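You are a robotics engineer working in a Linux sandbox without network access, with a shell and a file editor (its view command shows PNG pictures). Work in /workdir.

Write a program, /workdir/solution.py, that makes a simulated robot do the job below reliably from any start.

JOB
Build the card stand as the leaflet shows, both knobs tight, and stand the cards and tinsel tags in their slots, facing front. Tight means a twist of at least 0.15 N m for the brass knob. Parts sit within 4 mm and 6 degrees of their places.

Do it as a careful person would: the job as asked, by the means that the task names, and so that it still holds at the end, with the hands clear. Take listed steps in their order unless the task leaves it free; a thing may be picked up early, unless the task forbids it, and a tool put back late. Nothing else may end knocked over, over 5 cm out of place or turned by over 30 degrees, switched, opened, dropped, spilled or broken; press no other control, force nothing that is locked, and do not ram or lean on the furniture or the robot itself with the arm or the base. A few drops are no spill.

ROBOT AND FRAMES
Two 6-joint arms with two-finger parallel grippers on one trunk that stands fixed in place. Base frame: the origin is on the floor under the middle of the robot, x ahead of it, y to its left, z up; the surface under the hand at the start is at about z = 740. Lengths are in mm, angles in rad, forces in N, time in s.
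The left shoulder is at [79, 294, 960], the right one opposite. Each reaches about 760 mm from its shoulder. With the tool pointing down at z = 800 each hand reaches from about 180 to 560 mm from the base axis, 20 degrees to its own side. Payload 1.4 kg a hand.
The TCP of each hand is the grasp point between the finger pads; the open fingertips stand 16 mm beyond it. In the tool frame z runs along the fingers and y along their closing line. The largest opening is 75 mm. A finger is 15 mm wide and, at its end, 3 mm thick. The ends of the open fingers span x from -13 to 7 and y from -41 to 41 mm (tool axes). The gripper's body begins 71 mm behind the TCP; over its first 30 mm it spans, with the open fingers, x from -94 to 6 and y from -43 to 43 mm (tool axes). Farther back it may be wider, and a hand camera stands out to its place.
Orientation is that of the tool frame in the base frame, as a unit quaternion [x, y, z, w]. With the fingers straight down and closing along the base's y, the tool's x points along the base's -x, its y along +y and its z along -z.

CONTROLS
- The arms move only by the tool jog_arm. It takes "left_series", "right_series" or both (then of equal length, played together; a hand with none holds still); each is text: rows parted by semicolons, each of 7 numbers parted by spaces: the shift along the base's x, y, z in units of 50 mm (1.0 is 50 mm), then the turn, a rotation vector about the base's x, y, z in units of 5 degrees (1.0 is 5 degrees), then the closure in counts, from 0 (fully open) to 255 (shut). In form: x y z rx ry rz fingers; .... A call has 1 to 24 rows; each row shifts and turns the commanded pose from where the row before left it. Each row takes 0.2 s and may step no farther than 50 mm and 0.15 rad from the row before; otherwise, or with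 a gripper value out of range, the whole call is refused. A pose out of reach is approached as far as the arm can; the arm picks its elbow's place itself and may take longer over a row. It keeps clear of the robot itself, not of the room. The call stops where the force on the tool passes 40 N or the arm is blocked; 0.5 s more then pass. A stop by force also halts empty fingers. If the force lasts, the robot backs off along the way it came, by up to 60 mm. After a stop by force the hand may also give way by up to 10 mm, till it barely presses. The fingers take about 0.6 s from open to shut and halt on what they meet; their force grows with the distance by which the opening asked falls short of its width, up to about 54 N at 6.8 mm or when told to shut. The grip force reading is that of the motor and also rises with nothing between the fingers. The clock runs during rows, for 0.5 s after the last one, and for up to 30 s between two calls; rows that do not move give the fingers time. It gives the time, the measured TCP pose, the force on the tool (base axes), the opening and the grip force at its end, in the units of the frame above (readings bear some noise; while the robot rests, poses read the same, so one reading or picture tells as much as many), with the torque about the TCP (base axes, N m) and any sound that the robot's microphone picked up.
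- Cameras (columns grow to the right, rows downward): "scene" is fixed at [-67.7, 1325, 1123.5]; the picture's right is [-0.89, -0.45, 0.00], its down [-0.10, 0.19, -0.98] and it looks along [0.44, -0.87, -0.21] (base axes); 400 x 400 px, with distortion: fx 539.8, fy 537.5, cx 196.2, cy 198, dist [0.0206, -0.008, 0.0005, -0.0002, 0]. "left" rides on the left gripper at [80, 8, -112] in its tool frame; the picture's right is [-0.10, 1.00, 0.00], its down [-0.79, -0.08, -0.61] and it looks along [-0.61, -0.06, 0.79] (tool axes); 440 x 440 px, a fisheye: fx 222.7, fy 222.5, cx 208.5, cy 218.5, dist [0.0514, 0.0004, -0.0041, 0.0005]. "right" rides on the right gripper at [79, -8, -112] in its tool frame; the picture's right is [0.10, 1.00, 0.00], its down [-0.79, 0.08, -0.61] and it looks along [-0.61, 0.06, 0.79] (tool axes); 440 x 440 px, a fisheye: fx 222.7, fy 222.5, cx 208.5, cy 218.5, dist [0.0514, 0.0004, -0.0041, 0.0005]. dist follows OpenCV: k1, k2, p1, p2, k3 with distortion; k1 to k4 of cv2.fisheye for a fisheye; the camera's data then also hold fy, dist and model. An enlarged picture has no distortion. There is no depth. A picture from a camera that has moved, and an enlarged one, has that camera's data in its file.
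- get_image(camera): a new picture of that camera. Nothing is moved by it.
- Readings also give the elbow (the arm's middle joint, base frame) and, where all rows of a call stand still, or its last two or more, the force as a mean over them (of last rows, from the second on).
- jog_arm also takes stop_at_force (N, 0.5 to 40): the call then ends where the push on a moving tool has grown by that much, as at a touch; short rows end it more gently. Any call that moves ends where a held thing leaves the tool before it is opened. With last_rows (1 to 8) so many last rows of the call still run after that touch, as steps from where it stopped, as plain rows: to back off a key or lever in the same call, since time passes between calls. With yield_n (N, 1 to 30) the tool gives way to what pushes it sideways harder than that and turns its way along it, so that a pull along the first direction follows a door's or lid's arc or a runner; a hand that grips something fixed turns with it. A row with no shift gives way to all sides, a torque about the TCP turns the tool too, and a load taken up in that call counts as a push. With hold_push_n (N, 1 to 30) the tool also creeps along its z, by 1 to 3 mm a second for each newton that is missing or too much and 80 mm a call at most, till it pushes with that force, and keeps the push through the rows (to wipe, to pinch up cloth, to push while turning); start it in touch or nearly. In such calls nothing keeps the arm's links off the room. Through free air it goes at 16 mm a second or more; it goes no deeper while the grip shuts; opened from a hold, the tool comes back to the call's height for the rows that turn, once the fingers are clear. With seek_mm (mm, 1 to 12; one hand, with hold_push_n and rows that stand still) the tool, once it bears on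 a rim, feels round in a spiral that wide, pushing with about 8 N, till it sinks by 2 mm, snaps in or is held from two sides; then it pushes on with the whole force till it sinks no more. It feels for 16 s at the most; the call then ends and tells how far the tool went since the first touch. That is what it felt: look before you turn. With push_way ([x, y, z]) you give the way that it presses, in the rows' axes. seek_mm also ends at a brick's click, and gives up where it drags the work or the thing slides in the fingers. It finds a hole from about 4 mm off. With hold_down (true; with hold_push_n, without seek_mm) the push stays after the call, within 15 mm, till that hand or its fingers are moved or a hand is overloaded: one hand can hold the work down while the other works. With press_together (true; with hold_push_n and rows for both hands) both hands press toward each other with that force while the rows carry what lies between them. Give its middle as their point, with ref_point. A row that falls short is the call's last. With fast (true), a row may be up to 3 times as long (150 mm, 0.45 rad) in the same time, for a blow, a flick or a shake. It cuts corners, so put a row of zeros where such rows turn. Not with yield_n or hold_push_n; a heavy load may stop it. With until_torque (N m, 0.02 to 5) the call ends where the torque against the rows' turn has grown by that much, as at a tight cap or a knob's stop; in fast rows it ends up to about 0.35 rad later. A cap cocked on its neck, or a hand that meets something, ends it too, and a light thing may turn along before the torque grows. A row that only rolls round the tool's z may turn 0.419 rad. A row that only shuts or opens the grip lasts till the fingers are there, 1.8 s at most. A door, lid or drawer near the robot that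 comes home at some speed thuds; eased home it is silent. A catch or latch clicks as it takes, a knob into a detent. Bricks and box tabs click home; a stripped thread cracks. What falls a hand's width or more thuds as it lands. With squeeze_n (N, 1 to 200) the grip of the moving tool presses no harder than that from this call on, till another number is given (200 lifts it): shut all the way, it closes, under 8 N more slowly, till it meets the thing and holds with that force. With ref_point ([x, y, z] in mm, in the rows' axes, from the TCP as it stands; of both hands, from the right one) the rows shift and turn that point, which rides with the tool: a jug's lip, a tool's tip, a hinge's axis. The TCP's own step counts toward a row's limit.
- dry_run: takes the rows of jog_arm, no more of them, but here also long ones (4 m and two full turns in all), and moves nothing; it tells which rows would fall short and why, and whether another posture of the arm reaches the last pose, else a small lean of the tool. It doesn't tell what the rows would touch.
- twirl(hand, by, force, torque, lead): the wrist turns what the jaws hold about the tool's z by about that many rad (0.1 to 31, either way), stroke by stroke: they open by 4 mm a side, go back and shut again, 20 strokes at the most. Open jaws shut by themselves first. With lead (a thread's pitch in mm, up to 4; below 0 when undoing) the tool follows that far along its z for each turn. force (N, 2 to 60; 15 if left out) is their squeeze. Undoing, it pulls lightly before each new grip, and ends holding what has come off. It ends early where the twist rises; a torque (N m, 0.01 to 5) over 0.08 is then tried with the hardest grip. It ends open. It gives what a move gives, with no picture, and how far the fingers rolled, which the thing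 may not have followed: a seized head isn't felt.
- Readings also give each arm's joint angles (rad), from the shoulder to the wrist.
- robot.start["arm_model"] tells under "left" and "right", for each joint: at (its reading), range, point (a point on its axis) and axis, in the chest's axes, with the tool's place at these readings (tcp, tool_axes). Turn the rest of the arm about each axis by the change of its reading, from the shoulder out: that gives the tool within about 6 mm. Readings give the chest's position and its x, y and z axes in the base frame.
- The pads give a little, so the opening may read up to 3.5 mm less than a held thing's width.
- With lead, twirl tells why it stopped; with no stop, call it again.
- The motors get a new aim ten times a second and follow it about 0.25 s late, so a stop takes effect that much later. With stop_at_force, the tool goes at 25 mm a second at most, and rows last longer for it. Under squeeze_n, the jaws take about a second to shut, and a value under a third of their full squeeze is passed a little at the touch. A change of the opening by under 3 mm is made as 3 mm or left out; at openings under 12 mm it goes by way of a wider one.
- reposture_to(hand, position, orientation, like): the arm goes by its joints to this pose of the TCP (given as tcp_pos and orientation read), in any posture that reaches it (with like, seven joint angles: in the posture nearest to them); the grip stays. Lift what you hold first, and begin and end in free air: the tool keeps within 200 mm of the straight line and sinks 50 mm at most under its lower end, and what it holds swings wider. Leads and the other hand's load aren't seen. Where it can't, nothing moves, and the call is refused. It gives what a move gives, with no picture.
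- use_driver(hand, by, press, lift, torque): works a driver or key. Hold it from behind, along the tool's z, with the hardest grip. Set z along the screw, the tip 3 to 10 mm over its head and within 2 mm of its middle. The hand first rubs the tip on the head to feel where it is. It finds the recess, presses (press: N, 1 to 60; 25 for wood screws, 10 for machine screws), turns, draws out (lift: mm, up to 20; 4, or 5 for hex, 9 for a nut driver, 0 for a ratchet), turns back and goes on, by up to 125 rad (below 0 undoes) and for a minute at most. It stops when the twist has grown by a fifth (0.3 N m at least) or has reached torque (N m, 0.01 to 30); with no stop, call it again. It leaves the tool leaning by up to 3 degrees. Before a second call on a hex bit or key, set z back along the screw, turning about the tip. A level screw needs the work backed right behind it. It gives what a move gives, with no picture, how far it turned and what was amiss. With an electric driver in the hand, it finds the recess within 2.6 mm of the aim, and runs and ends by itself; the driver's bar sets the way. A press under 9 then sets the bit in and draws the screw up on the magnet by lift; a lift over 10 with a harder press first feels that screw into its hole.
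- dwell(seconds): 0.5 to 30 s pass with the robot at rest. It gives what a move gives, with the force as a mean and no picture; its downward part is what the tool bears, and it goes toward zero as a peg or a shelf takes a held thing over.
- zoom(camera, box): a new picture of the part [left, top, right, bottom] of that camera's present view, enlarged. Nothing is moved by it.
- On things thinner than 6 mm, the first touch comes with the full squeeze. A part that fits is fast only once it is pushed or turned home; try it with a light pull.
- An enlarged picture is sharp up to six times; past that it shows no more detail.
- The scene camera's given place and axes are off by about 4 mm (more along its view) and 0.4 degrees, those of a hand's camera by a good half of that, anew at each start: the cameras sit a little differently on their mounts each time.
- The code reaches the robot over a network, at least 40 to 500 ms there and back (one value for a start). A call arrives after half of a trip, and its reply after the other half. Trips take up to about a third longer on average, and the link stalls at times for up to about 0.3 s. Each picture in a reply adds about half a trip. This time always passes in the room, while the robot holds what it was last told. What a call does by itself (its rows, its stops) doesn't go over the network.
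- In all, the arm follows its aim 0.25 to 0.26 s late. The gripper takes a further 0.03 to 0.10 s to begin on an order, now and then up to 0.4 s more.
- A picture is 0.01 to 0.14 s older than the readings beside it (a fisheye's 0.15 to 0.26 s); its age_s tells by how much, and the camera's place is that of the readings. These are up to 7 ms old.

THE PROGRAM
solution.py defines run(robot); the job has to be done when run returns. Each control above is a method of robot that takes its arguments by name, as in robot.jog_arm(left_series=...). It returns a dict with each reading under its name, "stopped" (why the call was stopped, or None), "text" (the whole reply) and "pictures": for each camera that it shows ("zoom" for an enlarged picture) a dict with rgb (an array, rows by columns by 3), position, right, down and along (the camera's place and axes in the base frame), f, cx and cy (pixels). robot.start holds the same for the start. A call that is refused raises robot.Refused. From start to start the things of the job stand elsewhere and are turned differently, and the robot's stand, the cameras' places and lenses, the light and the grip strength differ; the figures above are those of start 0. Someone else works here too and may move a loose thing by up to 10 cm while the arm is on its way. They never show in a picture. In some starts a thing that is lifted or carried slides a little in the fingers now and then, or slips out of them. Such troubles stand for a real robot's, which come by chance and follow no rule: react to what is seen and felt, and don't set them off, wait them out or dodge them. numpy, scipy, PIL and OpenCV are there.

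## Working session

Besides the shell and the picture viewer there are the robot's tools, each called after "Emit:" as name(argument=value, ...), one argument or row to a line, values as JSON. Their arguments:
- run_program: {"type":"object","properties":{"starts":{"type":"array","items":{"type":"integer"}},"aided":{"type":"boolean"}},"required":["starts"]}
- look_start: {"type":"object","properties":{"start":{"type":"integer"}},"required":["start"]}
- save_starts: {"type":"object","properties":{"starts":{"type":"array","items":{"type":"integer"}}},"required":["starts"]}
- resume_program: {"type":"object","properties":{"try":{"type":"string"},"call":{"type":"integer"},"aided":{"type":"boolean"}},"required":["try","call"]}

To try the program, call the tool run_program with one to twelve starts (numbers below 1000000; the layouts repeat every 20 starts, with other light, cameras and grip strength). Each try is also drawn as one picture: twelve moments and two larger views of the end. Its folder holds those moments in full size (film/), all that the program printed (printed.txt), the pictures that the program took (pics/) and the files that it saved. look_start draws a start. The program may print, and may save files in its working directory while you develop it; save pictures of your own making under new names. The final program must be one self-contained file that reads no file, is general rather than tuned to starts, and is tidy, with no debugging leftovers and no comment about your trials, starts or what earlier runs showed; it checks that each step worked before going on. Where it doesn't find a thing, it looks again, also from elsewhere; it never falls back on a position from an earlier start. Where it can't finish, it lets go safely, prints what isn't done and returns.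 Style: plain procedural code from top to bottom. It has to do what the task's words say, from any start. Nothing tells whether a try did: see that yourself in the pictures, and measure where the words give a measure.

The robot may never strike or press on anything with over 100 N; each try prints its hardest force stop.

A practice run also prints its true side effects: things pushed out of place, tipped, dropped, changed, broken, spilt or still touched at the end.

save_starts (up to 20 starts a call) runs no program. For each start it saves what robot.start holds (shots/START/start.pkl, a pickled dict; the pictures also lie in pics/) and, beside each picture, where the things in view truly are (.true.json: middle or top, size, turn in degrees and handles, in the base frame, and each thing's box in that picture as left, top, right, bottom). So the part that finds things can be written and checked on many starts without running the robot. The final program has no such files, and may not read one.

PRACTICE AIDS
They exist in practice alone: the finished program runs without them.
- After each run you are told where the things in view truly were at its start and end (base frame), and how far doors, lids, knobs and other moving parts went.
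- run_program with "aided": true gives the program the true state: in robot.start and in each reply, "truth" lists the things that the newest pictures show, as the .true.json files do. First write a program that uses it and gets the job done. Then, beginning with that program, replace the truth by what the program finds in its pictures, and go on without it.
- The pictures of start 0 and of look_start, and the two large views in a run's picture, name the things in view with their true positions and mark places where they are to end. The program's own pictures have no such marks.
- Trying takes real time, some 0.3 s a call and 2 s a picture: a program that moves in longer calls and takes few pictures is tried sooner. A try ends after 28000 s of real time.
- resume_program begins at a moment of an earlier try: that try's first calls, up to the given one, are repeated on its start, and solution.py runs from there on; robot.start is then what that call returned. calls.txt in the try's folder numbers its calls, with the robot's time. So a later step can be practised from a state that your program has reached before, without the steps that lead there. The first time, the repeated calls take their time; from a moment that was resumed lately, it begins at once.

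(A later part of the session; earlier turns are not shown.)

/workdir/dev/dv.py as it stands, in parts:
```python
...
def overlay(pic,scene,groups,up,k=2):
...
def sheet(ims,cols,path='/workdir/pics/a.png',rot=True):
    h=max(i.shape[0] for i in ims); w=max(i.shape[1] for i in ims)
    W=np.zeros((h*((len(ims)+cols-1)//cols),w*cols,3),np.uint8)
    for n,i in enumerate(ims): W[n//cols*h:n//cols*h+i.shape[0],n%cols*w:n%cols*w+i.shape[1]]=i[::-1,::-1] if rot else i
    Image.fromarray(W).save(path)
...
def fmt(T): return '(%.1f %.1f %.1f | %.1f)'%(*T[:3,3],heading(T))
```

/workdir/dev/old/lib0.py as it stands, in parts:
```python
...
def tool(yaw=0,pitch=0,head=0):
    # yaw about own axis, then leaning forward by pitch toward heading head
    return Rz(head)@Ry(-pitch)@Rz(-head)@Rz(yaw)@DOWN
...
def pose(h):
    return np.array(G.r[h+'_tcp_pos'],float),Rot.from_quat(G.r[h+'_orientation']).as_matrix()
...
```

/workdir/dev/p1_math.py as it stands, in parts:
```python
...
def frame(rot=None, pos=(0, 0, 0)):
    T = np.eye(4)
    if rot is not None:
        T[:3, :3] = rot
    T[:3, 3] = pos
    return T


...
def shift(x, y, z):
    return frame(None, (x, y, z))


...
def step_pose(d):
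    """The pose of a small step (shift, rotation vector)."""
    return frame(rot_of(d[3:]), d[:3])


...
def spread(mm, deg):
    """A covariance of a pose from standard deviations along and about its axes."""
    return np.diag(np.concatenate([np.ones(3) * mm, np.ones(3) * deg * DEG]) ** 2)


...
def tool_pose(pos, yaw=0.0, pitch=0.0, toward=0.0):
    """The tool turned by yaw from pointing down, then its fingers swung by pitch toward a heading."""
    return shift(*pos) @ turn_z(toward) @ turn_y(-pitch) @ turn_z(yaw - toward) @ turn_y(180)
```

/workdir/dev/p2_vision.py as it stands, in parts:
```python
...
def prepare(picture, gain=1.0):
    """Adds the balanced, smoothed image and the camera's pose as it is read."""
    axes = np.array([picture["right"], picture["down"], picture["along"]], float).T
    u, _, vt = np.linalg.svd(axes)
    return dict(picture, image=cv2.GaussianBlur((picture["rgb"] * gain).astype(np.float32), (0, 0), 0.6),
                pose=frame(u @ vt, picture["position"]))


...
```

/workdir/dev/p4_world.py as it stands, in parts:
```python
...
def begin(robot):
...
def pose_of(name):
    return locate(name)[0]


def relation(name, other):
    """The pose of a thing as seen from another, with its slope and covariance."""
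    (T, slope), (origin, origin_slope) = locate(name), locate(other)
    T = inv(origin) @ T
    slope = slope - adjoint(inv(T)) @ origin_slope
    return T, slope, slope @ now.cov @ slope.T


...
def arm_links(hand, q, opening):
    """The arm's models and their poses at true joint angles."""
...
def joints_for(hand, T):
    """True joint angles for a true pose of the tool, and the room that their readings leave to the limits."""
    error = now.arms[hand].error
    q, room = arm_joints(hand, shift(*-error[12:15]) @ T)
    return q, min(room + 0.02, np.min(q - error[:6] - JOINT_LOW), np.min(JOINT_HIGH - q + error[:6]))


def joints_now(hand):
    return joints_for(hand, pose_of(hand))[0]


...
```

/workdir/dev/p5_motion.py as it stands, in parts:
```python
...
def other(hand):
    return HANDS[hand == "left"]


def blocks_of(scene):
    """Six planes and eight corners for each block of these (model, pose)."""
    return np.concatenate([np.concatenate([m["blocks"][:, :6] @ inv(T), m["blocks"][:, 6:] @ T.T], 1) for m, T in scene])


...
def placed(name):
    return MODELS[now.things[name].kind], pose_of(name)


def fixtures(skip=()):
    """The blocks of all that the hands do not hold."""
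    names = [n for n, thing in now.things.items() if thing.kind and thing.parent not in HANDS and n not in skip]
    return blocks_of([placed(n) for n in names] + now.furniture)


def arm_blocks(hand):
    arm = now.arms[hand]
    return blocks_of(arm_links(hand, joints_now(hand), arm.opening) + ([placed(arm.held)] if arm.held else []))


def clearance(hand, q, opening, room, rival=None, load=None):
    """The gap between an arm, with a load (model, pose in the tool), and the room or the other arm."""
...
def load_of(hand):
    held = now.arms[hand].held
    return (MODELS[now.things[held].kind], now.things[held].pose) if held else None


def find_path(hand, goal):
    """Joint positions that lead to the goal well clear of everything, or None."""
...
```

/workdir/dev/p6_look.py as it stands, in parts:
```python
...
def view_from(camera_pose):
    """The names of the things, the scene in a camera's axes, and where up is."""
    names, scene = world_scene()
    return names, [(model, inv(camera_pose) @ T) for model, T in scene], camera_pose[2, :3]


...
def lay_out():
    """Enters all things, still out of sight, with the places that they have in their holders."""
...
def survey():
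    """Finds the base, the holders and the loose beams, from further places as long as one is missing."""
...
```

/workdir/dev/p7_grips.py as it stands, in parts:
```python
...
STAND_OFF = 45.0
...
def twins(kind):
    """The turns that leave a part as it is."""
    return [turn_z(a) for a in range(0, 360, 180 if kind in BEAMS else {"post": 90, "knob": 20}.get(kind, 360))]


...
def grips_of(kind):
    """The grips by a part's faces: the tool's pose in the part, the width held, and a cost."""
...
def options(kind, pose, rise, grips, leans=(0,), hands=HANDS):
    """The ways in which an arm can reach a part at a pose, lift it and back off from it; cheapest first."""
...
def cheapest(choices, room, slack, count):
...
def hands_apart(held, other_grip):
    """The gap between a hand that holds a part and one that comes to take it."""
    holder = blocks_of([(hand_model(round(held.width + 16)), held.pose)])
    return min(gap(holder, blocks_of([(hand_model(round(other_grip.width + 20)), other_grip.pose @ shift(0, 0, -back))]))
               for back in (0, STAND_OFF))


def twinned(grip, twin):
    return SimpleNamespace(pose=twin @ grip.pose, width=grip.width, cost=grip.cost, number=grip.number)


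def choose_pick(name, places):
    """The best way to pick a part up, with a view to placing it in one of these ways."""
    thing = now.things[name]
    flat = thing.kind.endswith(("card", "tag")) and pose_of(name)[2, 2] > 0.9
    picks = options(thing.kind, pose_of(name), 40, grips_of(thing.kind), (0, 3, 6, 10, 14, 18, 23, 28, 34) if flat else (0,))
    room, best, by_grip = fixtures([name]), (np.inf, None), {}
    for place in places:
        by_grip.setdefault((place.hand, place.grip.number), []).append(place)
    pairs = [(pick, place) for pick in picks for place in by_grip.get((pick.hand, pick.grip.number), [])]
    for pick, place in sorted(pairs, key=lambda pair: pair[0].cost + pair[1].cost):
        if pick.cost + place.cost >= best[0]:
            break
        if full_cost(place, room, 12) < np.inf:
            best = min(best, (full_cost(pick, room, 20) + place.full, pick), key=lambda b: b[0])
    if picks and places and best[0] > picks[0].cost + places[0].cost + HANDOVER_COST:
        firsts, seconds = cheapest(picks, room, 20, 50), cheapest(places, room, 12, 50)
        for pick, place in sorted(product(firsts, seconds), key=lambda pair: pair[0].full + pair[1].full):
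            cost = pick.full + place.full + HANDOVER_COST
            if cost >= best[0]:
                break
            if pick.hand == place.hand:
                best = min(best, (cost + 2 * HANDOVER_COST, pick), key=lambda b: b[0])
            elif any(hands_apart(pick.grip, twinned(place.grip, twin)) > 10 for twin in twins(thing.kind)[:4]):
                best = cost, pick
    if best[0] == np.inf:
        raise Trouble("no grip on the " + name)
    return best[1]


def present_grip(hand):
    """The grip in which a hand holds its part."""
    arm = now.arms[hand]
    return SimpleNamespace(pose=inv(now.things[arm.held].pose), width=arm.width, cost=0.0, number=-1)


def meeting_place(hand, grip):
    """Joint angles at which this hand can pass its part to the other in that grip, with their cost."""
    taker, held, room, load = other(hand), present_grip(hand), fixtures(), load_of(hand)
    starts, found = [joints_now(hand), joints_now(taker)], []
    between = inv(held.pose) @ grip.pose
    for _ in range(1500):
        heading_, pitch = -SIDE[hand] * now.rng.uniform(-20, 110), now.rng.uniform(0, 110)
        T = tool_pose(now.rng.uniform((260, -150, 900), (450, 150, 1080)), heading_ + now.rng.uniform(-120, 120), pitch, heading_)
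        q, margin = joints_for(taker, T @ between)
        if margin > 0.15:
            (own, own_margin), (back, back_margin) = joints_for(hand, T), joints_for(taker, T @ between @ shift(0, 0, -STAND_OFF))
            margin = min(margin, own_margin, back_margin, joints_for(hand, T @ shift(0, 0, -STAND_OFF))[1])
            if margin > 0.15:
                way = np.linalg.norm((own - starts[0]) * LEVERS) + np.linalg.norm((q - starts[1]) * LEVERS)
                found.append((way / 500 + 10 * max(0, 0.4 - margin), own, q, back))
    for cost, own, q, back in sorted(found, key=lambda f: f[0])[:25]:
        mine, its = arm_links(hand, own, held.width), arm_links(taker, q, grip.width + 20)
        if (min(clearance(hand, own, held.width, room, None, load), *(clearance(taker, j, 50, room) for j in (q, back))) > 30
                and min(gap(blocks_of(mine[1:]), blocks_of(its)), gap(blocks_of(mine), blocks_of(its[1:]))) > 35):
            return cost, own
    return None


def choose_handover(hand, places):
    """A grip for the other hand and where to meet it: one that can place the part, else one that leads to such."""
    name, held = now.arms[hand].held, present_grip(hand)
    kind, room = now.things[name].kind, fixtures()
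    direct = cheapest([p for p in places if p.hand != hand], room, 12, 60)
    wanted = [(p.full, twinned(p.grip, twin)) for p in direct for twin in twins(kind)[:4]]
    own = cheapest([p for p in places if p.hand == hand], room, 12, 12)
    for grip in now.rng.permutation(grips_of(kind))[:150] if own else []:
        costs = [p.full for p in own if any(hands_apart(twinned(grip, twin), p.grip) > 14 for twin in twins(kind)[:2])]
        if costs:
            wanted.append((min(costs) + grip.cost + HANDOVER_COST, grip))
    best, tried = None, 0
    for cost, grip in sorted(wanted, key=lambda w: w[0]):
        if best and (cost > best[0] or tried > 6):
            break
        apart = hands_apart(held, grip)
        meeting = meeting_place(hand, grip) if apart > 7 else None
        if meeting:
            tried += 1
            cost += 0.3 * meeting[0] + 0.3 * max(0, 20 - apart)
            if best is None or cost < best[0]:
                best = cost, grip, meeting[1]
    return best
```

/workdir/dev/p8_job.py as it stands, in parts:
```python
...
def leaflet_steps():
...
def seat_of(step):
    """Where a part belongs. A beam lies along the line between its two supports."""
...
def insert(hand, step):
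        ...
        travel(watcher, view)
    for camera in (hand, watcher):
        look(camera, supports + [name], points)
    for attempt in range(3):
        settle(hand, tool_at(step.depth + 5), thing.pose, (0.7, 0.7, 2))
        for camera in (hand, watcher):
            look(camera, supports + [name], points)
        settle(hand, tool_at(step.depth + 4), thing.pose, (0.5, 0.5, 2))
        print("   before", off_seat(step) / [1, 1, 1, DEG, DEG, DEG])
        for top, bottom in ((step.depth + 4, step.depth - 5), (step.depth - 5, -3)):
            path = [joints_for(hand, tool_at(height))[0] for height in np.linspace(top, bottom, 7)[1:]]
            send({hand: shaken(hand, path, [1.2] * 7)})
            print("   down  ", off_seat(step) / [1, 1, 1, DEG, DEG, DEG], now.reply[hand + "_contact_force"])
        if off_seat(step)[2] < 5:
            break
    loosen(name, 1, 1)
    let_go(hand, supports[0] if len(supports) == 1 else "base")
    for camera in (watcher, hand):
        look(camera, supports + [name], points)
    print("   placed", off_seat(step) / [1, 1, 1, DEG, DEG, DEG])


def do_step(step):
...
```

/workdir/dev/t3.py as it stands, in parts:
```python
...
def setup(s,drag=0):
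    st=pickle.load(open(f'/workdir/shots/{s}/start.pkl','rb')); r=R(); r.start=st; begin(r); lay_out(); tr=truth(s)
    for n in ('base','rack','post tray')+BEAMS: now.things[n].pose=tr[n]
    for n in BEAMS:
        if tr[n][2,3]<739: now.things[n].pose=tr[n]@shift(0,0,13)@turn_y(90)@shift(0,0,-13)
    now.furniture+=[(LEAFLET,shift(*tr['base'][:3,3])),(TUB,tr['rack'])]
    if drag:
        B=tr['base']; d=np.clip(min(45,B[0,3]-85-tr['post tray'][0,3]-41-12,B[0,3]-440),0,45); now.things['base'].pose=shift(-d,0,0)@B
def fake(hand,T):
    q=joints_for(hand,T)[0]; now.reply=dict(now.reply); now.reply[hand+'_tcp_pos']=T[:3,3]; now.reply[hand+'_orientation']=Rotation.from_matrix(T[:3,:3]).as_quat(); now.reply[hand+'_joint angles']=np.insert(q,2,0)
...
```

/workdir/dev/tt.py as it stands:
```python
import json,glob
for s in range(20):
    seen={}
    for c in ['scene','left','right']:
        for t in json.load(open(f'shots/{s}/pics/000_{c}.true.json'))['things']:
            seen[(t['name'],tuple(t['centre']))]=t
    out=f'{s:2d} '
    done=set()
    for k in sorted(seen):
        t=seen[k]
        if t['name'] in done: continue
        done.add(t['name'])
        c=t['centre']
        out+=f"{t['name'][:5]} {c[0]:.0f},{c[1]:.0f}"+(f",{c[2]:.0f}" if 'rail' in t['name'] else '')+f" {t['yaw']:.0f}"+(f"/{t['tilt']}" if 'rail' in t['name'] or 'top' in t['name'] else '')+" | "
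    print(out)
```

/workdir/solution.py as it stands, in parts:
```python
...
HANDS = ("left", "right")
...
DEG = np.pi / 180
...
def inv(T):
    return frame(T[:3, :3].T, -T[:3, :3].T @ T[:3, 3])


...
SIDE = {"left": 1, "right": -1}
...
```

```bash
cd /workdir/dev && cat > t4.py <<'EOF'
exec(open('t3.py').read().split("if __name__")[0])
s=int(sys.argv[1]); setup(s,0)
print({n:fmt(pose_of(n)) for n in ('base','rack','post tray')+BEAMS})
step=leaflet_steps()[0]; n=step.name; kind='side'
places=options(kind,seat_of(step),step.depth+25,grips_of(kind))
room=fixtures([n])
def d(o): 
    g=o.grip.pose; pad=(g@PAD)[:3,3]
    return f'{o.hand[0]} c{o.cost:.1f} f{o.full:.1f} pad{pad[1:].round()} zdir{g[:3,2].round(2)} xdir{g[:3,0].round(2)}'
for h in HANDS:
    print('places',h); [print('  ',d(o)) for o in cheapest([p for p in places if p.hand==h],room,12,8)]
picks=options(kind,pose_of(n),40,grips_of(kind))
for h in HANDS:
    print('picks',h); [print('  ',d(o)) for o in cheapest([p for p in picks if p.hand==h],room,20,8)]
p=choose_pick(n,places); print(d(p))
EOF
python3 t4.py 5; python3 tt.py
```

```text
{'base': '(424.0 97.0 740.0 | 1.0)', 'rack': '(232.0 -286.0 740.0 | -1.0)', 'post tray': '(255.0 128.5 740.0 | -6.5)', 'red rail': '(364.0 405.0 757.0 | -88.0)', 'green rail': '(360.0 509.0 757.0 | -88.0)', 'blue rail': '(366.0 353.0 757.0 | -88.0)', 'bar': '(362.0 457.0 757.0 | -88.0)'}
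places left
   l c0.0 f0.0 pad[-8. 56.] zdir[ 0. -0. -1.] xdir[-0.  1. -0.]
   l c0.1 f0.1 pad[-8. 56.] zdir[ 0.   -0.26 -0.97] xdir[-0.    0.97 -0.26]
   l c0.2 f0.2 pad[-8. 56.] zdir[ 0.   -0.5  -0.87] xdir[-0.    0.87 -0.5 ]
   l c0.4 f0.4 pad[-8. 56.] zdir[ 0.   -0.71 -0.71] xdir[-0.    0.71 -0.71]
   l c1.0 f1.0 pad[-40.  94.] zdir[ 0. -0. -1.] xdir[-0.  1. -0.]
   l c1.1 f1.1 pad[-40.  94.] zdir[ 0.   -0.26 -0.97] xdir[-0.    0.97 -0.26]
   l c1.2 f1.2 pad[-40.  94.] zdir[ 0.   -0.5  -0.87] xdir[-0.    0.87 -0.5 ]
   l c1.4 f1.4 pad[-40.  94.] zdir[ 0.   -0.71 -0.71] xdir[-0.    0.71 -0.71]
places right
picks left
picks right
   r c0.0 f0.0 pad[-8. 56.] zdir[ 0.  0. -1.] xdir[-0. -1. -0.]
   r c0.0 f0.0 pad[-8. 56.] zdir[ 0. -0. -1.] xdir[-0.  1. -0.]
   r c0.1 f0.1 pad[-8. 56.] zdir[ 0.   -0.26 -0.97] xdir[-0.    0.97 -0.26]
   r c1.0 f1.0 pad[-40.  94.] zdir[ 0.  0. -1.] xdir[-0. -1. -0.]
   r c1.0 f1.0 pad[-40.  94.] zdir[ 0. -0. -1.] xdir[-0.  1. -0.]
   r c1.1 f1.1 pad[-40.  94.] zdir[ 0.   -0.26 -0.97] xdir[-0.   -0.97  0.26]
   r c1.1 f1.1 pad[-40.  94.] zdir[ 0.   -0.26 -0.97] xdir[-0.    0.97 -0.26]
   r c1.1 f1.1 pad[-40.  94.] zdir[ 0.    0.26 -0.97] xdir[-0.   -0.97 -0.26]
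r c1.2 f1.2 pad[-40.  94.] zdir[ 0.    0.5  -0.87] xdir[-0.    0.87  0.5 ]Traceback (most recent call last):
  File "/workdir/dev/tt.py", line 5, in <module>
    for t in json.load(open(f'shots/{s}/pics/000_{c}.true.json'))['things']:
                       ~~~~^^^^^^^^^^^^^^^^^^^^^^^^^^^^^^^^^^^^^
FileNotFoundError: [Errno 2] No such file or directory: 'shots/0/pics/000_scene.true.json'
```

View /workdir/start0/pics/000_scene.png

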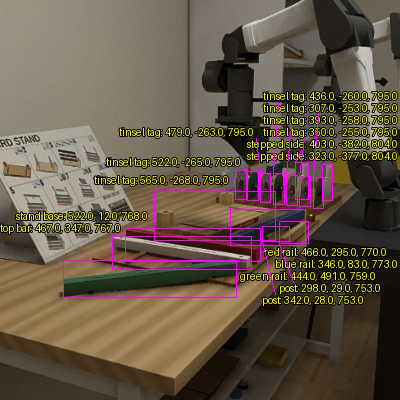

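```bash
cd /workdir && python3 dev/tt.py; cd dev; cat >> t4.py <<'EOF'
hand=p.hand; put(n,hand,inv(p.grip.pose),spread(1,1)); now.arms[hand].held=n; now.arms[hand].width=p.grip.width; fake(hand,shift(0,0,40)@p.tool)
held=present_grip(hand)
for q in cheapest([x for x in places if x.hand!=hand],room,12,60):
    a=hands_apart(held,q.grip)
    if a>5:
        t=time.time(); m=meeting_place(hand,q.grip); print(d(q),'%.0f'%a,m and m[0],'%.2f'%(time.time()-t))
EOF
python3 t4.py 5 | tail -12
```

```text
 0 blue  346,83,773 -101/0 | green 444,491,759 40/3 | post 298,29 170 | red r 466,295,770 -1/0 | stand 522,12 -99 | stepp 323,-377 -93 | tinse 307,-253 -93 | top b 467,347 -1/0 | 
 1 blue  538,132,751 -4/90 | green 546,427,753 -16/0 | post 341,10 89 | red r 503,249,770 -1/0 | stand 553,-62 -93 | stepp 394,-438 -91 | tinse 373,-315 -91 | top b 504,301 -1/0 | 
 2 blue  530,202,770 11/0 | green 492,442,759 159/3 | post 357,4 95 | red r 520,253,770 11/0 | stand 552,-75 -93 | stepp 393,-438 -90 | tinse 370,-315 -90 | top b 510,304 11/0 | 
 3 blue  570,359,770 1/0 | green 529,502,770 2/0 | post 341,134 88 | red r 533,398,770 2/0 | stand 578,101 -81 | stepp 393,-288 -90 | tinse 370,-165 -90 | top b 531,450 2/0 | 
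 4 blue  453,298,770 -3/0 | green 462,454,770 -3/0 | post 353,119 87 | red r 456,350,770 -3/0 | stand 547,47 -88 | stepp 347,-341 -89 | tinse 321,-219 -89 | top b 459,402 -3/0 | 
 5 blue  366,353,770 2/0 | green 360,509,770 2/0 | post 233,131 84 | red r 364,405,770 2/0 | stand 424,97 -89 | stepp 232,-286 -91 | tinse 211,-163 -91 | top b 362,457 2/0 | 
 6 blue  491,294,770 10/0 | green 489,468,770 -160/0 | post 330,113 78 | red r 482,346,770 10/0 | stand 545,36 -86 | stepp 325,-337 -92 | tinse 307,-213 -92 | top b 472,397 10/0 | 
 7 blue  460,246,770 -1/0 | green 428,415,770 2/0 | post 305,30 91 | red r 461,298,770 -1/0 | stand 507,15 -98 | stepp 356,-386 -91 | tinse 335,-263 -91 | top b 462,350 -1/0 | 
 8 blue  455,297,770 -5/0 | green 505,513,751 169/90 | post 304,104 85 | red r 460,348,770 -5/0 | stand 506,44 -97 | stepp 354,-331 -92 | tinse 334,-207 -92 | top b 464,400 -5/0 | 
 9 blue  378,347,770 0/0 | green 393,564,753 1/0 | post 209,163 88 | red r 378,399,770 0/0 | stand 436,119 -86 | stepp 243,-280 -90 | tinse 220,-157 -90 | top b 378,451 0/0 | 
10 blue  476,253,770 10/0 | green 464,449,764 20/4 | post 314,48 98 | red r 467,304,770 10/0 | stand 532,-2 -81 | stepp 322,-385 -92 | tinse 304,-261 -92 | top b 458,356 10/0 | 
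11 blue  478,347,770 0/0 | green 444,518,770 173/0 | post 308,139 99 | red r 478,399,770 0/0 | stand 539,119 -100 | stepp 349,-282 -92 | tinse 330,-158 -92 | top b 478,451 0/0 | 
12 blue  428,247,770 0/0 | green 463,474,763 -147/3 | post 287,50 78 | red r 428,299,770 0/0 | stand 484,24 -87 | stepp 304,-377 -92 | tinse 285,-253 -92 | top b 428,351 0/0 | 
13 blue  369,336,770 -1/0 | green 387,560,759 -20/5 | post 231,151 86 | red r 370,388,770 -1/0 | stand 428,97 -92 | stepp 250,-283 -93 | tinse 234,-159 -93 | top b 370,440 -1/0 | 
14 blue  541,200,770 2/0 | green 519,386,765 21/4 | post 375,15 95 | red r 539,252,770 2/0 | stand 596,-41 -93 | stepp 393,-436 -89 | tinse 369,-313 -89 | top b 537,304 2/0 | 
15 blue  478,397,770 0/0 | green 523,642,753 10/0 | post 343,216 85 | red r 478,449,770 0/0 | stand 546,135 -84 | stepp 350,-232 -92 | tinse 332,-108 -92 | top b 478,501 0/0 | 
16 blue  418,298,770 -1/0 | green 393,490,764 -12/4 | post 250,80 90 | red r 419,350,770 -1/0 | stand 478,71 -86 | stepp 298,-334 -91 | tinse 277,-211 -91 | top b 419,402 -1/0 | 
17 blue  478,197,770 0/0 | green 478,353,770 0/0 | post 305,-4 92 | red r 478,249,770 0/0 | stand 519,-41 -103 | stepp 343,-437 -90 | tinse 320,-314 -90 | top b 478,301 0/0 | 
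18 blue  377,348,770 3/0 | green 369,503,770 3/0 | post 222,133 90 | red r 375,400,770 3/0 | stand 437,104 -88 | stepp 238,-275 -94 | tinse 224,-150 -94 | top b 372,451 3/0 | 
19 blue  370,237,770 -9/0 | green 404,471,764 -156/6 | post 199,35 87 | red r 378,289,770 -9/0 | stand 407,-16 -95 | stepp 261,-392 -88 | tinse 233,-270 -88 | top b 386,340 -9/0 | 
picks left
picks right
   r c0.0 f0.0 pad[-8. 56.] zdir[ 0.  0. -1.] xdir[-0. -1. -0.]
   r c0.0 f0.0 pad[-8. 56.] zdir[ 0. -0. -1.] xdir[-0.  1. -0.]
   r c0.1 f0.1 pad[-8. 56.] zdir[ 0.   -0.26 -0.97] xdir[-0.    0.97 -0.26]
   r c1.0 f1.0 pad[-40.  94.] zdir[ 0.  0. -1.] xdir[-0. -1. -0.]
   r c1.0 f1.0 pad[-40.  94.] zdir[ 0. -0. -1.] xdir[-0.  1. -0.]
   r c1.1 f1.1 pad[-40.  94.] zdir[ 0.   -0.26 -0.97] xdir[-0.   -0.97  0.26]
   r c1.1 f1.1 pad[-40.  94.] zdir[ 0.   -0.26 -0.97] xdir[-0.    0.97 -0.26]
   r c1.1 f1.1 pad[-40.  94.] zdir[ 0.    0.26 -0.97] xdir[-0.   -0.97 -0.26]
r c1.2 f1.2 pad[-40.  94.] zdir[ 0.    0.5  -0.87] xdir[-0.    0.87  0.5 ]
l c0.4 f0.4 pad[-8. 56.] zdir[ 0.   -0.71 -0.71] xdir[-0.    0.71 -0.71] 14 None 0.24
```

```bash
cd /workdir/dev; cat >> t4.py <<'EOF'
q=[q for q in cheapest([x for x in places if x.hand!=hand],room,12,60) if hands_apart(held,q.grip)>5][0]
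between=inv(held.pose)@q.grip.pose; res=[]
for _ in range(20000):
    T=frame(Rotation.random().as_matrix(),now.rng.uniform((260,-150,850),(600,150,1150)))
    a,m=joints_for(hand,T)
    if m<0: continue
    b,m2=joints_for('left',T@between); res.append((min(m,m2),T,a,b))
res.sort(key=lambda r:-r[0])
for m,T,a,b in res[:8]: print('%.2f'%m,T[:3,3].round(),T[:3,2].round(2),T[:3,0].round(2),a,b)
print(sum(r[0]>.15 for r in res))
EOF
python3 t4.py 5 | tail -9
```

```text
0.76 [ 463. -119.  896.] [ 0.49  0.56 -0.67] [-0.63  0.76  0.17] [ 0.15  0.33  2.14 -0.04  1.07  1.29] [ 0.83  0.69  1.99 -0.77  1.72 -0.83]
0.73 [ 541.  -67. 1059.] [ 0.41  0.76 -0.5 ] [-0.8   0.56  0.2 ] [0.18 0.51 1.32 0.49 0.83 1.24] [ 0.73  0.45  1.62 -0.16  1.9  -0.98]
0.72 [ 356.   28. 1104.] [ 0.28  0.66 -0.7 ] [-0.86  0.49  0.12] [0.6  0.12 1.49 0.81 1.17 1.32] [ 0.97 -0.32  2.29 -0.03  2.19 -0.61]
0.72 [ 561.  -85. 1094.] [ 0.66  0.7  -0.26] [-0.73  0.68 -0.04] [ 0.16  0.35  1.65 -0.1   0.94  1.34] [ 0.69  0.53  1.64 -0.57  1.76 -1.31]
0.70 [ 586.  -88. 1051.] [ 0.76  0.19 -0.63] [-0.39  0.9  -0.2 ] [0.33 0.43 1.34 0.48 1.64 1.36] [ 0.51  0.77  1.52 -0.76  1.12 -0.84]
0.70 [ 323. -113. 1108.] [ 0.71  0.59 -0.38] [-0.65  0.75 -0.05] [ 0.31 -0.63  2.32  0.3   1.21  1.36] [ 1.16  0.04  2.21 -0.62  2.12 -1.14]
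0.69 [ 362.  -45. 1077.] [ 0.48  0.66 -0.58] [-0.76  0.64  0.1 ] [ 0.43 -0.18  2.    0.44  1.16  1.37] [ 1.02 -0.08  2.26 -0.32  2.09 -0.84]
0.68 [ 444.   -6. 1066.] [ 0.19  0.82 -0.53] [-0.94  0.31  0.14] [0.35 0.38 1.44 0.61 0.78 1.05] [ 0.9   0.12  2.05 -0.21  2.34 -0.77]
366
```

```bash
cd /workdir/dev; cat >> t4.py <<'EOF'
room=fixtures(); load=load_of(hand)
for m,T,a,b in res[:12]:
    mine, its = arm_links(hand, a, held.width), arm_links('left', b, 29)
    print(clearance(hand,a,9,room,None,load),clearance('left',b,50,room),gap(blocks_of(mine[1:]), blocks_of(its)), gap(blocks_of(mine), blocks_of(its[1:])))
EOF
python3 t4.py 5 | tail -12
```

```text
82.53559083037533 -1.4774485817270318 57.530888208933305 35.1535210069801
61.97589256458298 15.819195551319524 81.65465059086316 19.836597676490708
74.91209867010812 -5.973505102550575 81.54974131920548 28.69407925080712
75.41988144942499 29.283864392963324 85.84897106612996 20.91338816137288
71.76275472971881 -36.00191059137083 75.41573943193455 20.971260173575956
17.04311033430625 36.77598421467508 82.66593687077784 25.69516243644935
47.19529368443645 35.12882041983323 75.63441423000998 31.37549656783193
28.16760246827397 -48.29084491647984 69.50296269747537 21.303606169116847
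24.609288738582563 -29.059516845117543 91.39637692287778 42.83607435888973
80.74618517004146 -24.279492621314745 97.98868447293492 26.28794980234977
20.412039971701688 38.66407486353084 92.21875510973095 12.578309699250497
57.8751119761408 23.631302922421497 89.41032510714345 22.997904092303088
```

```bash
cd /workdir/dev; python3 - <<'EOF'
s=open('p7_grips.py').read()
a=s.index('def meeting_place'); b=s.index('def choose_handover')
s=s[:a]+'''def meeting_place(hand, held, grip, kind):
    """Joint angles at which this hand can pass a part from one grip to the other hand's, with their cost."""
    taker, room, load = other(hand), fixtures(), (MODELS[kind], inv(held.pose))
    between, back_off = inv(held.pose) @ grip.pose, shift(0, 0, -STAND_OFF)
    starts = joints_now(hand), joints_now(taker)

    def rate(T):
        (own, own_margin), (q, margin) = joints_for(hand, T), joints_for(taker, T @ between)
        margin = min(margin, own_margin)
        if margin > 0.15:
            margin = min(margin, joints_for(taker, T @ between @ back_off)[1], joints_for(hand, T @ back_off)[1])
        way = np.linalg.norm((own - starts[0]) * LEVERS) + np.linalg.norm((q - starts[1]) * LEVERS)
        return way / 500 + 10 * max(0, 0.45 - margin) + np.linalg.norm(T[:3, 3] - (420, -40, 980)) / 150, margin, T, own, q

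    found = []
    for _ in range(500):
        toward, pitch = -SIDE[hand] * now.rng.uniform(-20, 110), now.rng.uniform(0, 110)
        found.append(rate(tool_pose(now.rng.uniform((300, -220, 900), (520, 120, 1100)), toward + now.rng.uniform(-120, 120), pitch, toward)))
    for size in (1.0, 0.5):
        found.sort(key=lambda f: f[0])
        found += [rate(f[2] @ step_pose(now.rng.normal(size=6) * np.repeat((50, 0.3), 3) * size)) for f in found[:25] * 6]
    for cost, margin, T, own, q in sorted((f for f in found if f[1] > 0.15), key=lambda f: f[0])[:120:2]:
        mine, its = arm_links(hand, own, held.width), arm_links(taker, q, grip.width + 20)
        behind = joints_for(taker, T @ between @ back_off)[0]
        if (min(gap(blocks_of(mine[1:]), blocks_of(its)), gap(blocks_of(mine), blocks_of(its[1:]))) > 15
                and min(clearance(hand, own, held.width, room, None, load), *(clearance(taker, j, 50, room) for j in (q, behind))) > 25):
            return cost, own
    return None


'''+s[b:]
s=s.replace("meeting_place(hand, grip) if","meeting_place(hand, held, grip, kind) if")
s=s.replace('''            elif any(hands_apart(pick.grip, twinned(place.grip, twin)) > 10 for twin in twins(thing.kind)[:4]):
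                best = cost, pick
''','''                continue
            for grip in (twinned(place.grip, twin) for twin in twins(thing.kind)[:4]):
                apart = hands_apart(pick.grip, grip)
                if apart > 10 and cost + tightness(apart) < best[0] and meeting_place(pick.hand, pick.grip, grip, thing.kind):
                    best = cost + tightness(apart), pick
''')
s=s.replace("0.3 * max(0, 20 - apart)","tightness(apart)")
s=s.replace('''def twinned(''','''def tightness(apart):
    return 0.2 * max(0, 20 - apart)


def twinned(''')
open('p7_grips.py','w').write(s)
EOF
python3 t3.py 0 5 13 & python3 t3.py 0 9 19; wait
```

```text
5: s0=r2H>0/45 s1=r0>0/0 r=l0>0/0 g=l0>0/0 b=l0>0/15 p0=l9H>3/75 p1=l9H>0/30 b=l0>3/30 k0=l5>2/15 k1=r6>0/30 w=r1HH>1/75 n=r2H>3/30 y=r3>2/30 t0=r1H>1/45 t3=l0>3/30 t5=r0>2/15 t1=r2>4/45 t2=r1>1/30 t4=r0>1/15 t6=r0>0/15 20s
9: s0=r2H>0/45 s1=r0>0/15 r=l0>0/0 g=l2>0/0 b=l0>0/15 p0=NOPICK p1=l10H>0/45 b=l0>3/30 k0=l5>2/15 k1=l6>0/45 w=r1a3HH>2/75 n=r0H>5/60 y=r0HH>1/45 t0=r1H>1/45 t3=l0>3/30 t5=r0>3/30 t1=r2>5/45 t2=l1>1/15 t4=r0>1/15 t6=r0>0/15 22s
13: s0=r2H>0/45 s1=r0>0/0 r=l0>0/0 g=l0>0/0 b=l0>0/15 p0=l9H>3/75 p1=l9H>0/30 b=l0H>1/60 k0=l7>0/30 k1=r6>0/30 w=r1a3HH>1/75 n=r1H>5/30 y=r2>1/30 t0=r1H>1/45 t3=l0>3/30 t5=r0>2/15 t1=r2>4/45 t2=r1>1/30 t4=r0>1/15 t6=r0>0/15 21s
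19: s0=r4>0/30 s1=r0>0/0 r=l0>0/0 g=l0>0/15 b=l0>0/15 p0=NOPICK p1=r10H>1/60 b=l0H>1/60 k0=NOPICK k1=r5>1/15 w=r2a6H>2/75 n=r1H>1/60 y=r8a3>1/15 t0=r0>3/15 t3=r0>1/15 t5=r0>1/15 t1=r1>1/30 t2=r0>1/15 t4=r0>1/15 t6=r0>0/30 20s
```

```bash
cd /workdir/dev; cat > p9_run.py <<'EOF'


def run(robot):
    begin(robot)
    lay_out()
    survey()
    for step in leaflet_steps():
        do_step(step)
EOF
cat > harness.py <<'EOF'


# ================================================================ development harness
import pickle, base64, zlib, time, traceback
np.set_printoptions(precision=1, suppress=True, linewidth=170)
DEV = SimpleNamespace(calls=0, pics=0, shot=0, truth=None, log=[], t0=time.time())
TRUE_NAMES = {"stand base": "base", "stepped side": "side", "top bar": "bar", "tinsel tag": "tag"}


class Spy:
    def __init__(self, robot):
        self.robot, self.start, self.Refused = robot, robot.start, robot.Refused

    def __getattr__(self, name):
        def call(**kw):
            r = getattr(self.robot, name)(**kw)
            DEV.calls += 1
            DEV.pics += name in ("zoom", "get_image")
            if r.get("truth") and name in ("zoom", "get_image"):
                DEV.truth = r["truth"]
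            if r.get("stopped"):
                say("STOPPED", r["stopped"])
            DEV.log.append((DEV.calls, name, kw, {k: v for k, v in r.items() if k != "pictures"}))
            return r
        return call


def say(*a):
    print("%4d" % DEV.calls, *a)


def pretty(step):
    return "[%5.1f %5.1f %5.1f |%5.1f %5.1f %5.1f]" % tuple(step / [1, 1, 1, DEG, DEG, DEG])


def freeze():
    d = {k: v for k, v in vars(now).items() if k not in ("robot", "lenses")}
    d["reply"] = {k: v for k, v in now.reply.items() if k not in ("pictures", "truth")}
    d["lenses"] = {c: dict({k: v for k, v in l.items() if k not in ("rgb", "image")}, image=np.zeros((l["image"].shape[0], 1))) for c, l in now.lenses.items()}
    return pickle.dumps(d)


def checkpoint(label):
    open("state_%04d.pkl" % DEV.calls, "wb").write(freeze())
    say("==", label, "t=%.0f real=%.0f pics=%d" % (now.reply["time_s"], time.time() - DEV.t0, DEV.pics))


_measure, _take_picture = measure, take_picture


def take_picture(camera, *a, **k):
    pic = _take_picture(camera, *a, **k)
    pic["call"] = DEV.calls
    open("look_%04d.pkl" % DEV.calls, "wb").write(zlib.compress(pickle.dumps((camera, {k: v for k, v in pic.items() if k != "image"}, freeze(), DEV.truth)), 1))
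    return pic


def measure(camera, pic, name, *a, **k):
    fit = _measure(camera, pic, name, *a, **k)
    if VERBOSE or not fit.good:
        say("   %s %-11s m%.2f w%4.1f c%.2f %s %s" % (camera[0], name, fit.matched, fit.weight, fit.colour, pretty(fit.step), "" if fit.good else "BAD"))
    return fit


def traced(name, show=lambda *a: ""):
    inner = globals()[name]

    def outer(*a, **k):
        if name in CHECKPOINTS:
            checkpoint(name + " " + str(show(*a)))
        else:
            say(" ", name, show(*a))
        return inner(*a, **k)
    globals()[name] = outer


CHECKPOINTS = ("do_step", "insert", "screw_on")
traced("do_step", lambda s, *a: s.name)
traced("insert", lambda h, s, *a: h + " " + s.name)
traced("hand_over", lambda h, *a: h)
traced("close_on", lambda h, n, g, *a: "%s %s pad %s z %s" % (h, n, (g.pose @ PAD)[:3, 3], g.pose[:3, 2].round(2)))
_run = run


def run(robot):
    spy = Spy(robot)
    try:
        if STATE:
            vars(now).update(pickle.loads(zlib.decompress(base64.b64decode(STATE))))
            now.robot, DEV.calls = spy, FIRST_CALL
            experiment()
        elif FRESH:
            begin(spy)
            experiment()
        else:
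            _run(spy)
    except Exception:
        print(traceback.format_exc()[-900:])
    checkpoint("end")
    pickle.dump(DEV.log, open("log.pkl", "wb"))
EOF
cat > mk.py <<'EOF'
"""python3 mk.py [final] | [exp.py [RUN CALL]] [-q]"""
import sys,glob,base64,zlib
args=[a for a in sys.argv[1:] if a!='-q']
src=''.join(open(f).read() for f in sorted(glob.glob('/workdir/dev/p[1-9]_*.py')))
if args[:1]!=['final']:
    state,call=None,0
    if len(args)>2:
        call=int(args[2]); f=sorted(glob.glob(f'/workdir/runs/{args[1]}*/state_{call:04d}.pkl'))[0]
        state=base64.b64encode(zlib.compress(open(f,'rb').read())).decode()
    src+=open('/workdir/dev/harness.py').read()+f'\nSTATE={state!r}\nFIRST_CALL={call}\nFRESH={len(args)==1}\nVERBOSE={"-q" not in sys.argv}\n'
    if args: src+=open('/workdir/dev/'+args[0]).read()
compile(src,'solution.py','exec')
open('/workdir/solution.py','w').write(src); print(len(src.splitlines()),'lines')
EOF
cat > x1.py <<'EOF'
def experiment():
    lay_out(); survey()
    steps=leaflet_steps()
    for k in (1,0): do_step(steps[k])
EOF
sed -i 's|print("   before", off_seat(step) / \[1, 1, 1, DEG, DEG, DEG\])|say("   before", pretty(off_seat(step)))|; s|print("   down  ", off_seat(step) / \[1, 1, 1, DEG, DEG, DEG\],|say("   down  ", pretty(off_seat(step)),|; s|print("   placed", off_seat(step) / \[1, 1, 1, DEG, DEG, DEG\])|say("   placed", pretty(off_seat(step)))|' p8_job.py; grep -n "say(" p8_job.py; python3 mk.py x1.py
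```

```text
139:        say("   before", pretty(off_seat(step)))
143:            say("   down  ", pretty(off_seat(step)), now.reply[hand + "_contact_force"])
150:    say("   placed", pretty(off_seat(step)))
1612 lines
```

Emit:
run_program(
  starts=[5],
  aided=true,
)

```text
start 5: the program ran to its end; ended at 21 s after 9 calls; force stops 0; side effects: none; picture: runs/012_start5/film.png
truly, at the start (base frame, mm): stand base middle [424.0, 97.0, 768.0], turned -89.0 degrees; stepped side middle [232.0, -286.0, 804.0], turned -91.0 degrees; stepped side middle [312.0, -288.0, 804.0], turned -91.0 degrees; red rail middle [364.0, 405.0, 770.0], turned 2.0 degrees; green rail middle [360.0, 509.0, 770.0], turned 2.0 degrees; blue rail middle [366.0, 353.0, 770.0], turned 2.0 degrees; post middle [233.0, 131.0, 753.0], turned 84.0 degrees; post middle [277.0, 126.0, 753.0], turned 84.0 degrees; top bar middle [362.0, 457.0, 767.0], turned 2.0 degrees; tinsel tag middle [254.0, -164.0, 795.0], turned -91.0 degrees; tinsel tag middle [297.0, -164.0, 795.0], turned -91.0 degrees; tinsel tag middle [383.0, -166.0, 795.0], turned -91.0 degrees; tinsel tag middle [469.0, -167.0, 795.0], turned -91.0 degrees; tinsel tag middle [211.0, -163.0, 795.0], turned -91.0 degrees; tinsel tag middle [340.0, -165.0, 795.0], turned -91.0 degrees; tinsel tag middle [426.0, -166.0, 795.0], turned -91.0 degrees
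truly, at the end (base frame, mm): stand base middle [424.0, 97.0, 768.0], turned -89.0 degrees; stepped side middle [232.0, -286.0, 804.0], turned -91.0 degrees; stepped side middle [312.0, -288.0, 804.0], turned -91.0 degrees; red rail middle [364.0, 405.0, 770.0], turned 2.0 degrees; green rail middle [360.0, 509.0, 770.0], turned 2.0 degrees; blue rail middle [366.0, 353.0, 770.0], turned 2.0 degrees; post middle [233.0, 131.0, 753.0], turned 84.0 degrees; post middle [277.0, 126.0, 753.0], turned 84.0 degrees; top bar middle [362.0, 457.0, 767.0], turned 2.0 degrees; tinsel tag middle [254.0, -164.0, 795.0], turned -91.0 degrees; tinsel tag middle [297.0, -164.0, 795.0], turned -91.0 degrees; tinsel tag middle [383.0, -166.0, 795.0], turned -91.0 degrees; tinsel tag middle [469.0, -167.0, 795.0], turned -91.0 degrees; tinsel tag middle [211.0, -163.0, 795.0], turned -91.0 degrees; tinsel tag middle [340.0, -165.0, 795.0], turned -91.0 degrees; tinsel tag middle [426.0, -166.0, 795.0], turned -91.0 degrees
   4    l base        m0.96 w25.2 c0.88 [ -9.9   9.5  -6.7 |  0.9  -0.4   0.1] 
   6    r base        m0.92 w42.8 c0.90 [ 29.8   8.6  13.5 |  2.3   0.0  -2.5] 
   6    r red rail    m1.00 w 1.5 c0.29 [ -0.6   1.4   0.8 | -0.4   1.4  -0.0] BAD
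   6    r green rail  m0.00 w 0.0 c0.50 [  0.0   0.0   0.0 |  0.0   0.0   0.0] BAD
   6    r blue rail   m1.00 w 3.3 c0.27 [  0.2   6.8   1.6 | -2.3   0.1   0.3] 
   6    r bar         m0.00 w 0.0 c0.50 [  0.0   0.0   0.0 |  0.0   0.0   0.0] BAD
   8    r base        m0.91 w52.5 c0.90 [ -1.7   4.7   1.7 |  0.5   0.0  -0.1] 
   8    r red rail    m0.70 w 9.2 c0.56 [ -0.9   1.9   6.2 |  1.0   2.6  -0.0] 
   8    r green rail  m0.80 w 6.1 c0.39 [ -2.9   4.6   9.1 |  1.2  -0.2   0.4] 
   8    r blue rail   m0.46 w20.2 c0.28 [  0.0  -0.5  -0.7 |  0.3   0.0  -0.0] BAD
   8    r bar         m0.64 w 4.7 c0.50 [  0.2  -4.3  -4.0 |  0.7   0.3   0.0] 
   8    r rack        m0.79 w162.5 c0.85 [  0.5  -0.2  -1.9 |  0.2   0.0  -0.1] 
   8 == do_step side 1 t=15 real=17 pics=4
Traceback (most recent call last):
  File "solution.py", line 1597, in run
    experiment()
    ~~~~~~~~~~^^
  File "solution.py", line 1612, in experiment
    for k in (1,0): do_step(steps[k])
                    ~~~~~~~^^^^^^^^^^
  File "solution.py", line 1576, in outer
    return inner(*a, **k)
  File "solution.py", line 1482, in do_step
    hand = pick_up(name, places)
  File "solution.py", line 1407, in pick_up
    travel(hand, joints_for(hand, pick.tool @ shift(0, 0, -STAND_OFF))[0])
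    ~~~~~~^^^^^^^^^^^^^^^^^^^^^^^^^^^^^^^^^^^^^^^^^^^^^^^^^^^^^^^^^^^^^^^^
  File "solution.py", line 907, in travel
    raise Trouble("no free way for the %s arm" % hand)
<run_path>.Trouble: no free way for the right arm

   9 == end t=21 real=26 pics=4
```

```bash
cd /workdir/dev; cat >> dv.py <<'EOF'
import zlib
def say(*a): print(*a)
def pretty(step): return "[%5.1f %5.1f %5.1f |%5.1f %5.1f %5.1f]" % tuple(step / [1, 1, 1, DEG, DEG, DEG])
def rdir(run): return sorted(glob.glob(f'/workdir/runs/{run}*'))[0]
def thaw(run,call): vars(now).update(pickle.load(open(rdir(run)+'/state_%04d.pkl'%call,'rb')))
def relook(run,call):
    camera,pic,st,tr=pickle.loads(zlib.decompress(open(rdir(run)+'/look_%04d.pkl'%call,'rb').read()))
    vars(now).update(pickle.loads(st)); now.truth=tr
    return camera,prepare(pic,now.gains[camera])
def looks(run): return sorted(int(f[-8:-4]) for f in glob.glob(rdir(run)+'/look_*.pkl'))
def drawn(camera,pic,names,k=1.5):
    all_names,scene,up=view_from(pose_of(camera+' camera'))
    im=overlay(pic,scene,[[all_names.index(n)] for n in names],up,k)
    return im if camera=='scene' else im[::-1,::-1].copy()
def who(hand,q,opening,load=None):
    links=arm_links(hand,q,opening); out=[]
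    items=[(n,placed(n)) for n,t in now.things.items() if t.kind and t.parent not in HANDS]+list(zip(('table','trunk','leaflet','tub'),now.furniture))
    parts=[('%s%d'%(n,i),b[None]) for n,l in zip(('hand','wrist','fore','upper'),links[:3]) for i,b in enumerate(blocks_of([l]))]
    if load: parts+=[('load',blocks_of([(load[0],links[0][1]@load[1])]))]
    out=[(round(gap(b,blocks_of([it])),1),p,n) for p,b in parts for n,it in items]
    return sorted(out)[:4]
EOF
cat > lk.py <<'EOF'
"""lk.py RUN COLS call:name,name ... ; refits and draws"""
exec(open('/workdir/dev/dv.py').read())
ims=[]
for a in sys.argv[3:]:
    c,_,names=a.partition(':'); names=[n.replace('_',' ') for n in names.split(',') if n]
    camera,pic=relook(sys.argv[1],int(c))
    for n in names:
        f=measure(camera,pic,n); print(c,camera,n,'m%.2f w%.1f c%.2f'%(f.matched,f.weight,f.colour),pretty(f.step),'sd',pretty(np.sqrt(np.diag(relation(n,camera+' camera')[2]))))
    im=drawn(camera,pic,names,1.5 if names else 1); cv2.putText(im,c+camera[0],(4,16),0,.55,(255,255,0),1); ims.append(im)
sheet(ims,int(sys.argv[2]),rot=False)
EOF
cat > t5.py <<'EOF'
exec(open('dv.py').read())
thaw('012',8)
print({n:fmt(pose_of(n)) for n in ('base','rack','post tray','side 1','post 0')+BEAMS})
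step=leaflet_steps()[1]; n=step.name; kind='side'
places=options(kind,seat_of(step),step.depth+25,grips_of(kind))
p=choose_pick(n,places); print(p.hand,p.tool,p.full)
q=joints_for(p.hand,p.tool@shift(0,0,-45))[0]; print(q,who(p.hand,q,29)); print(who(p.hand,joints_now(p.hand),29), joints_now(p.hand))
now.arms[p.hand].opening=29
t=time.time(); print(find_path(p.hand,q),time.time()-t)
print(clearance(p.hand,q,29,fixtures(),arm_blocks('left')))
EOF
python3 t5.py
```

```text
{'base': '(423.7 94.8 739.9 | 1.0)', 'rack': '(229.7 -287.9 740.0 | -1.0)', 'post tray': '(254.1 125.0 740.1 | -6.0)', 'side 1': '(309.7 -289.3 745.9 | -1.0)', 'post 0': '(242.6 225.7 753.1 | -6.0)', 'red rail': '(360.1 402.0 765.9 | 91.7)', 'green rail': '(356.5 503.7 765.3 | 92.1)', 'blue rail': '(364.2 348.3 753.9 | 91.9)', 'bar': '(371.6 458.3 748.2 | 91.6)'}
right [[   0.02    1.     -0.    309.54]
 [   1.     -0.02   -0.   -297.32]
 [  -0.     -0.     -1.    809.94]
 [   0.      0.      0.      1.  ]] 9.272369722035378e-08
[-0.16  0.06  2.29  0.79  1.57  1.42] [(np.float64(10.0), 'hand4', 'side 1'), (np.float64(10.0), 'hand5', 'side 1'), (np.float64(10.0), 'hand7', 'side 1'), (np.float64(10.0), 'hand8', 'side 1')]
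[(np.float64(44.5), 'fore0', 'trunk'), (np.float64(81.9), 'hand3', 'trunk'), (np.float64(112.9), 'hand2', 'trunk'), (np.float64(120.3), 'fore1', 'trunk')] [0.55 0.06 1.7  1.08 1.64 0.19]
None 2.76994252204895
9.999999999999886
```

```bash
cd /workdir/dev; cat >> t5.py <<'EOF'
a=joints_now('right')
for t in np.linspace(0,1,21): 
    j=a+(q-a)*t; print('%.2f'%t,'%.0f'%np.linalg.norm((j-q)*LEVERS),'%.1f'%clearance('right',j,29,fixtures(),arm_blocks('left')),who('right',j,29)[0])
EOF
python3 t5.py | tail -21
```

```text
0.00 533 44.5 (np.float64(44.5), 'fore0', 'trunk')
0.05 506 48.4 (np.float64(48.4), 'fore0', 'trunk')
0.10 480 52.1 (np.float64(52.1), 'fore0', 'trunk')
0.15 453 55.8 (np.float64(55.8), 'fore0', 'trunk')
0.20 426 59.3 (np.float64(59.3), 'fore0', 'trunk')
0.25 400 62.7 (np.float64(62.7), 'fore0', 'trunk')
0.30 373 66.0 (np.float64(66.0), 'fore0', 'trunk')
0.35 346 69.2 (np.float64(69.2), 'fore0', 'trunk')
0.40 320 71.0 (np.float64(71.0), 'hand4', 'tag 2')
0.45 293 64.0 (np.float64(64.0), 'hand4', 'tag 2')
0.50 266 57.1 (np.float64(57.1), 'hand4', 'tag 2')
0.55 240 50.3 (np.float64(50.3), 'hand4', 'tag 2')
0.60 213 45.2 (np.float64(45.2), 'hand4', 'tag 3')
0.65 187 37.3 (np.float64(37.3), 'hand7', 'navy card')
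0.70 160 30.3 (np.float64(30.3), 'hand4', 'side 1')
0.75 133 25.1 (np.float64(25.1), 'hand4', 'side 1')
0.80 107 19.7 (np.float64(19.7), 'hand4', 'side 1')
0.85 80 13.4 (np.float64(13.4), 'hand4', 'side 1')
0.90 53 6.1 (np.float64(6.1), 'hand4', 'side 1')
0.95 27 2.9 (np.float64(2.9), 'hand4', 'side 1')
1.00 0 10.0 (np.float64(10.0), 'hand4', 'side 1')
```

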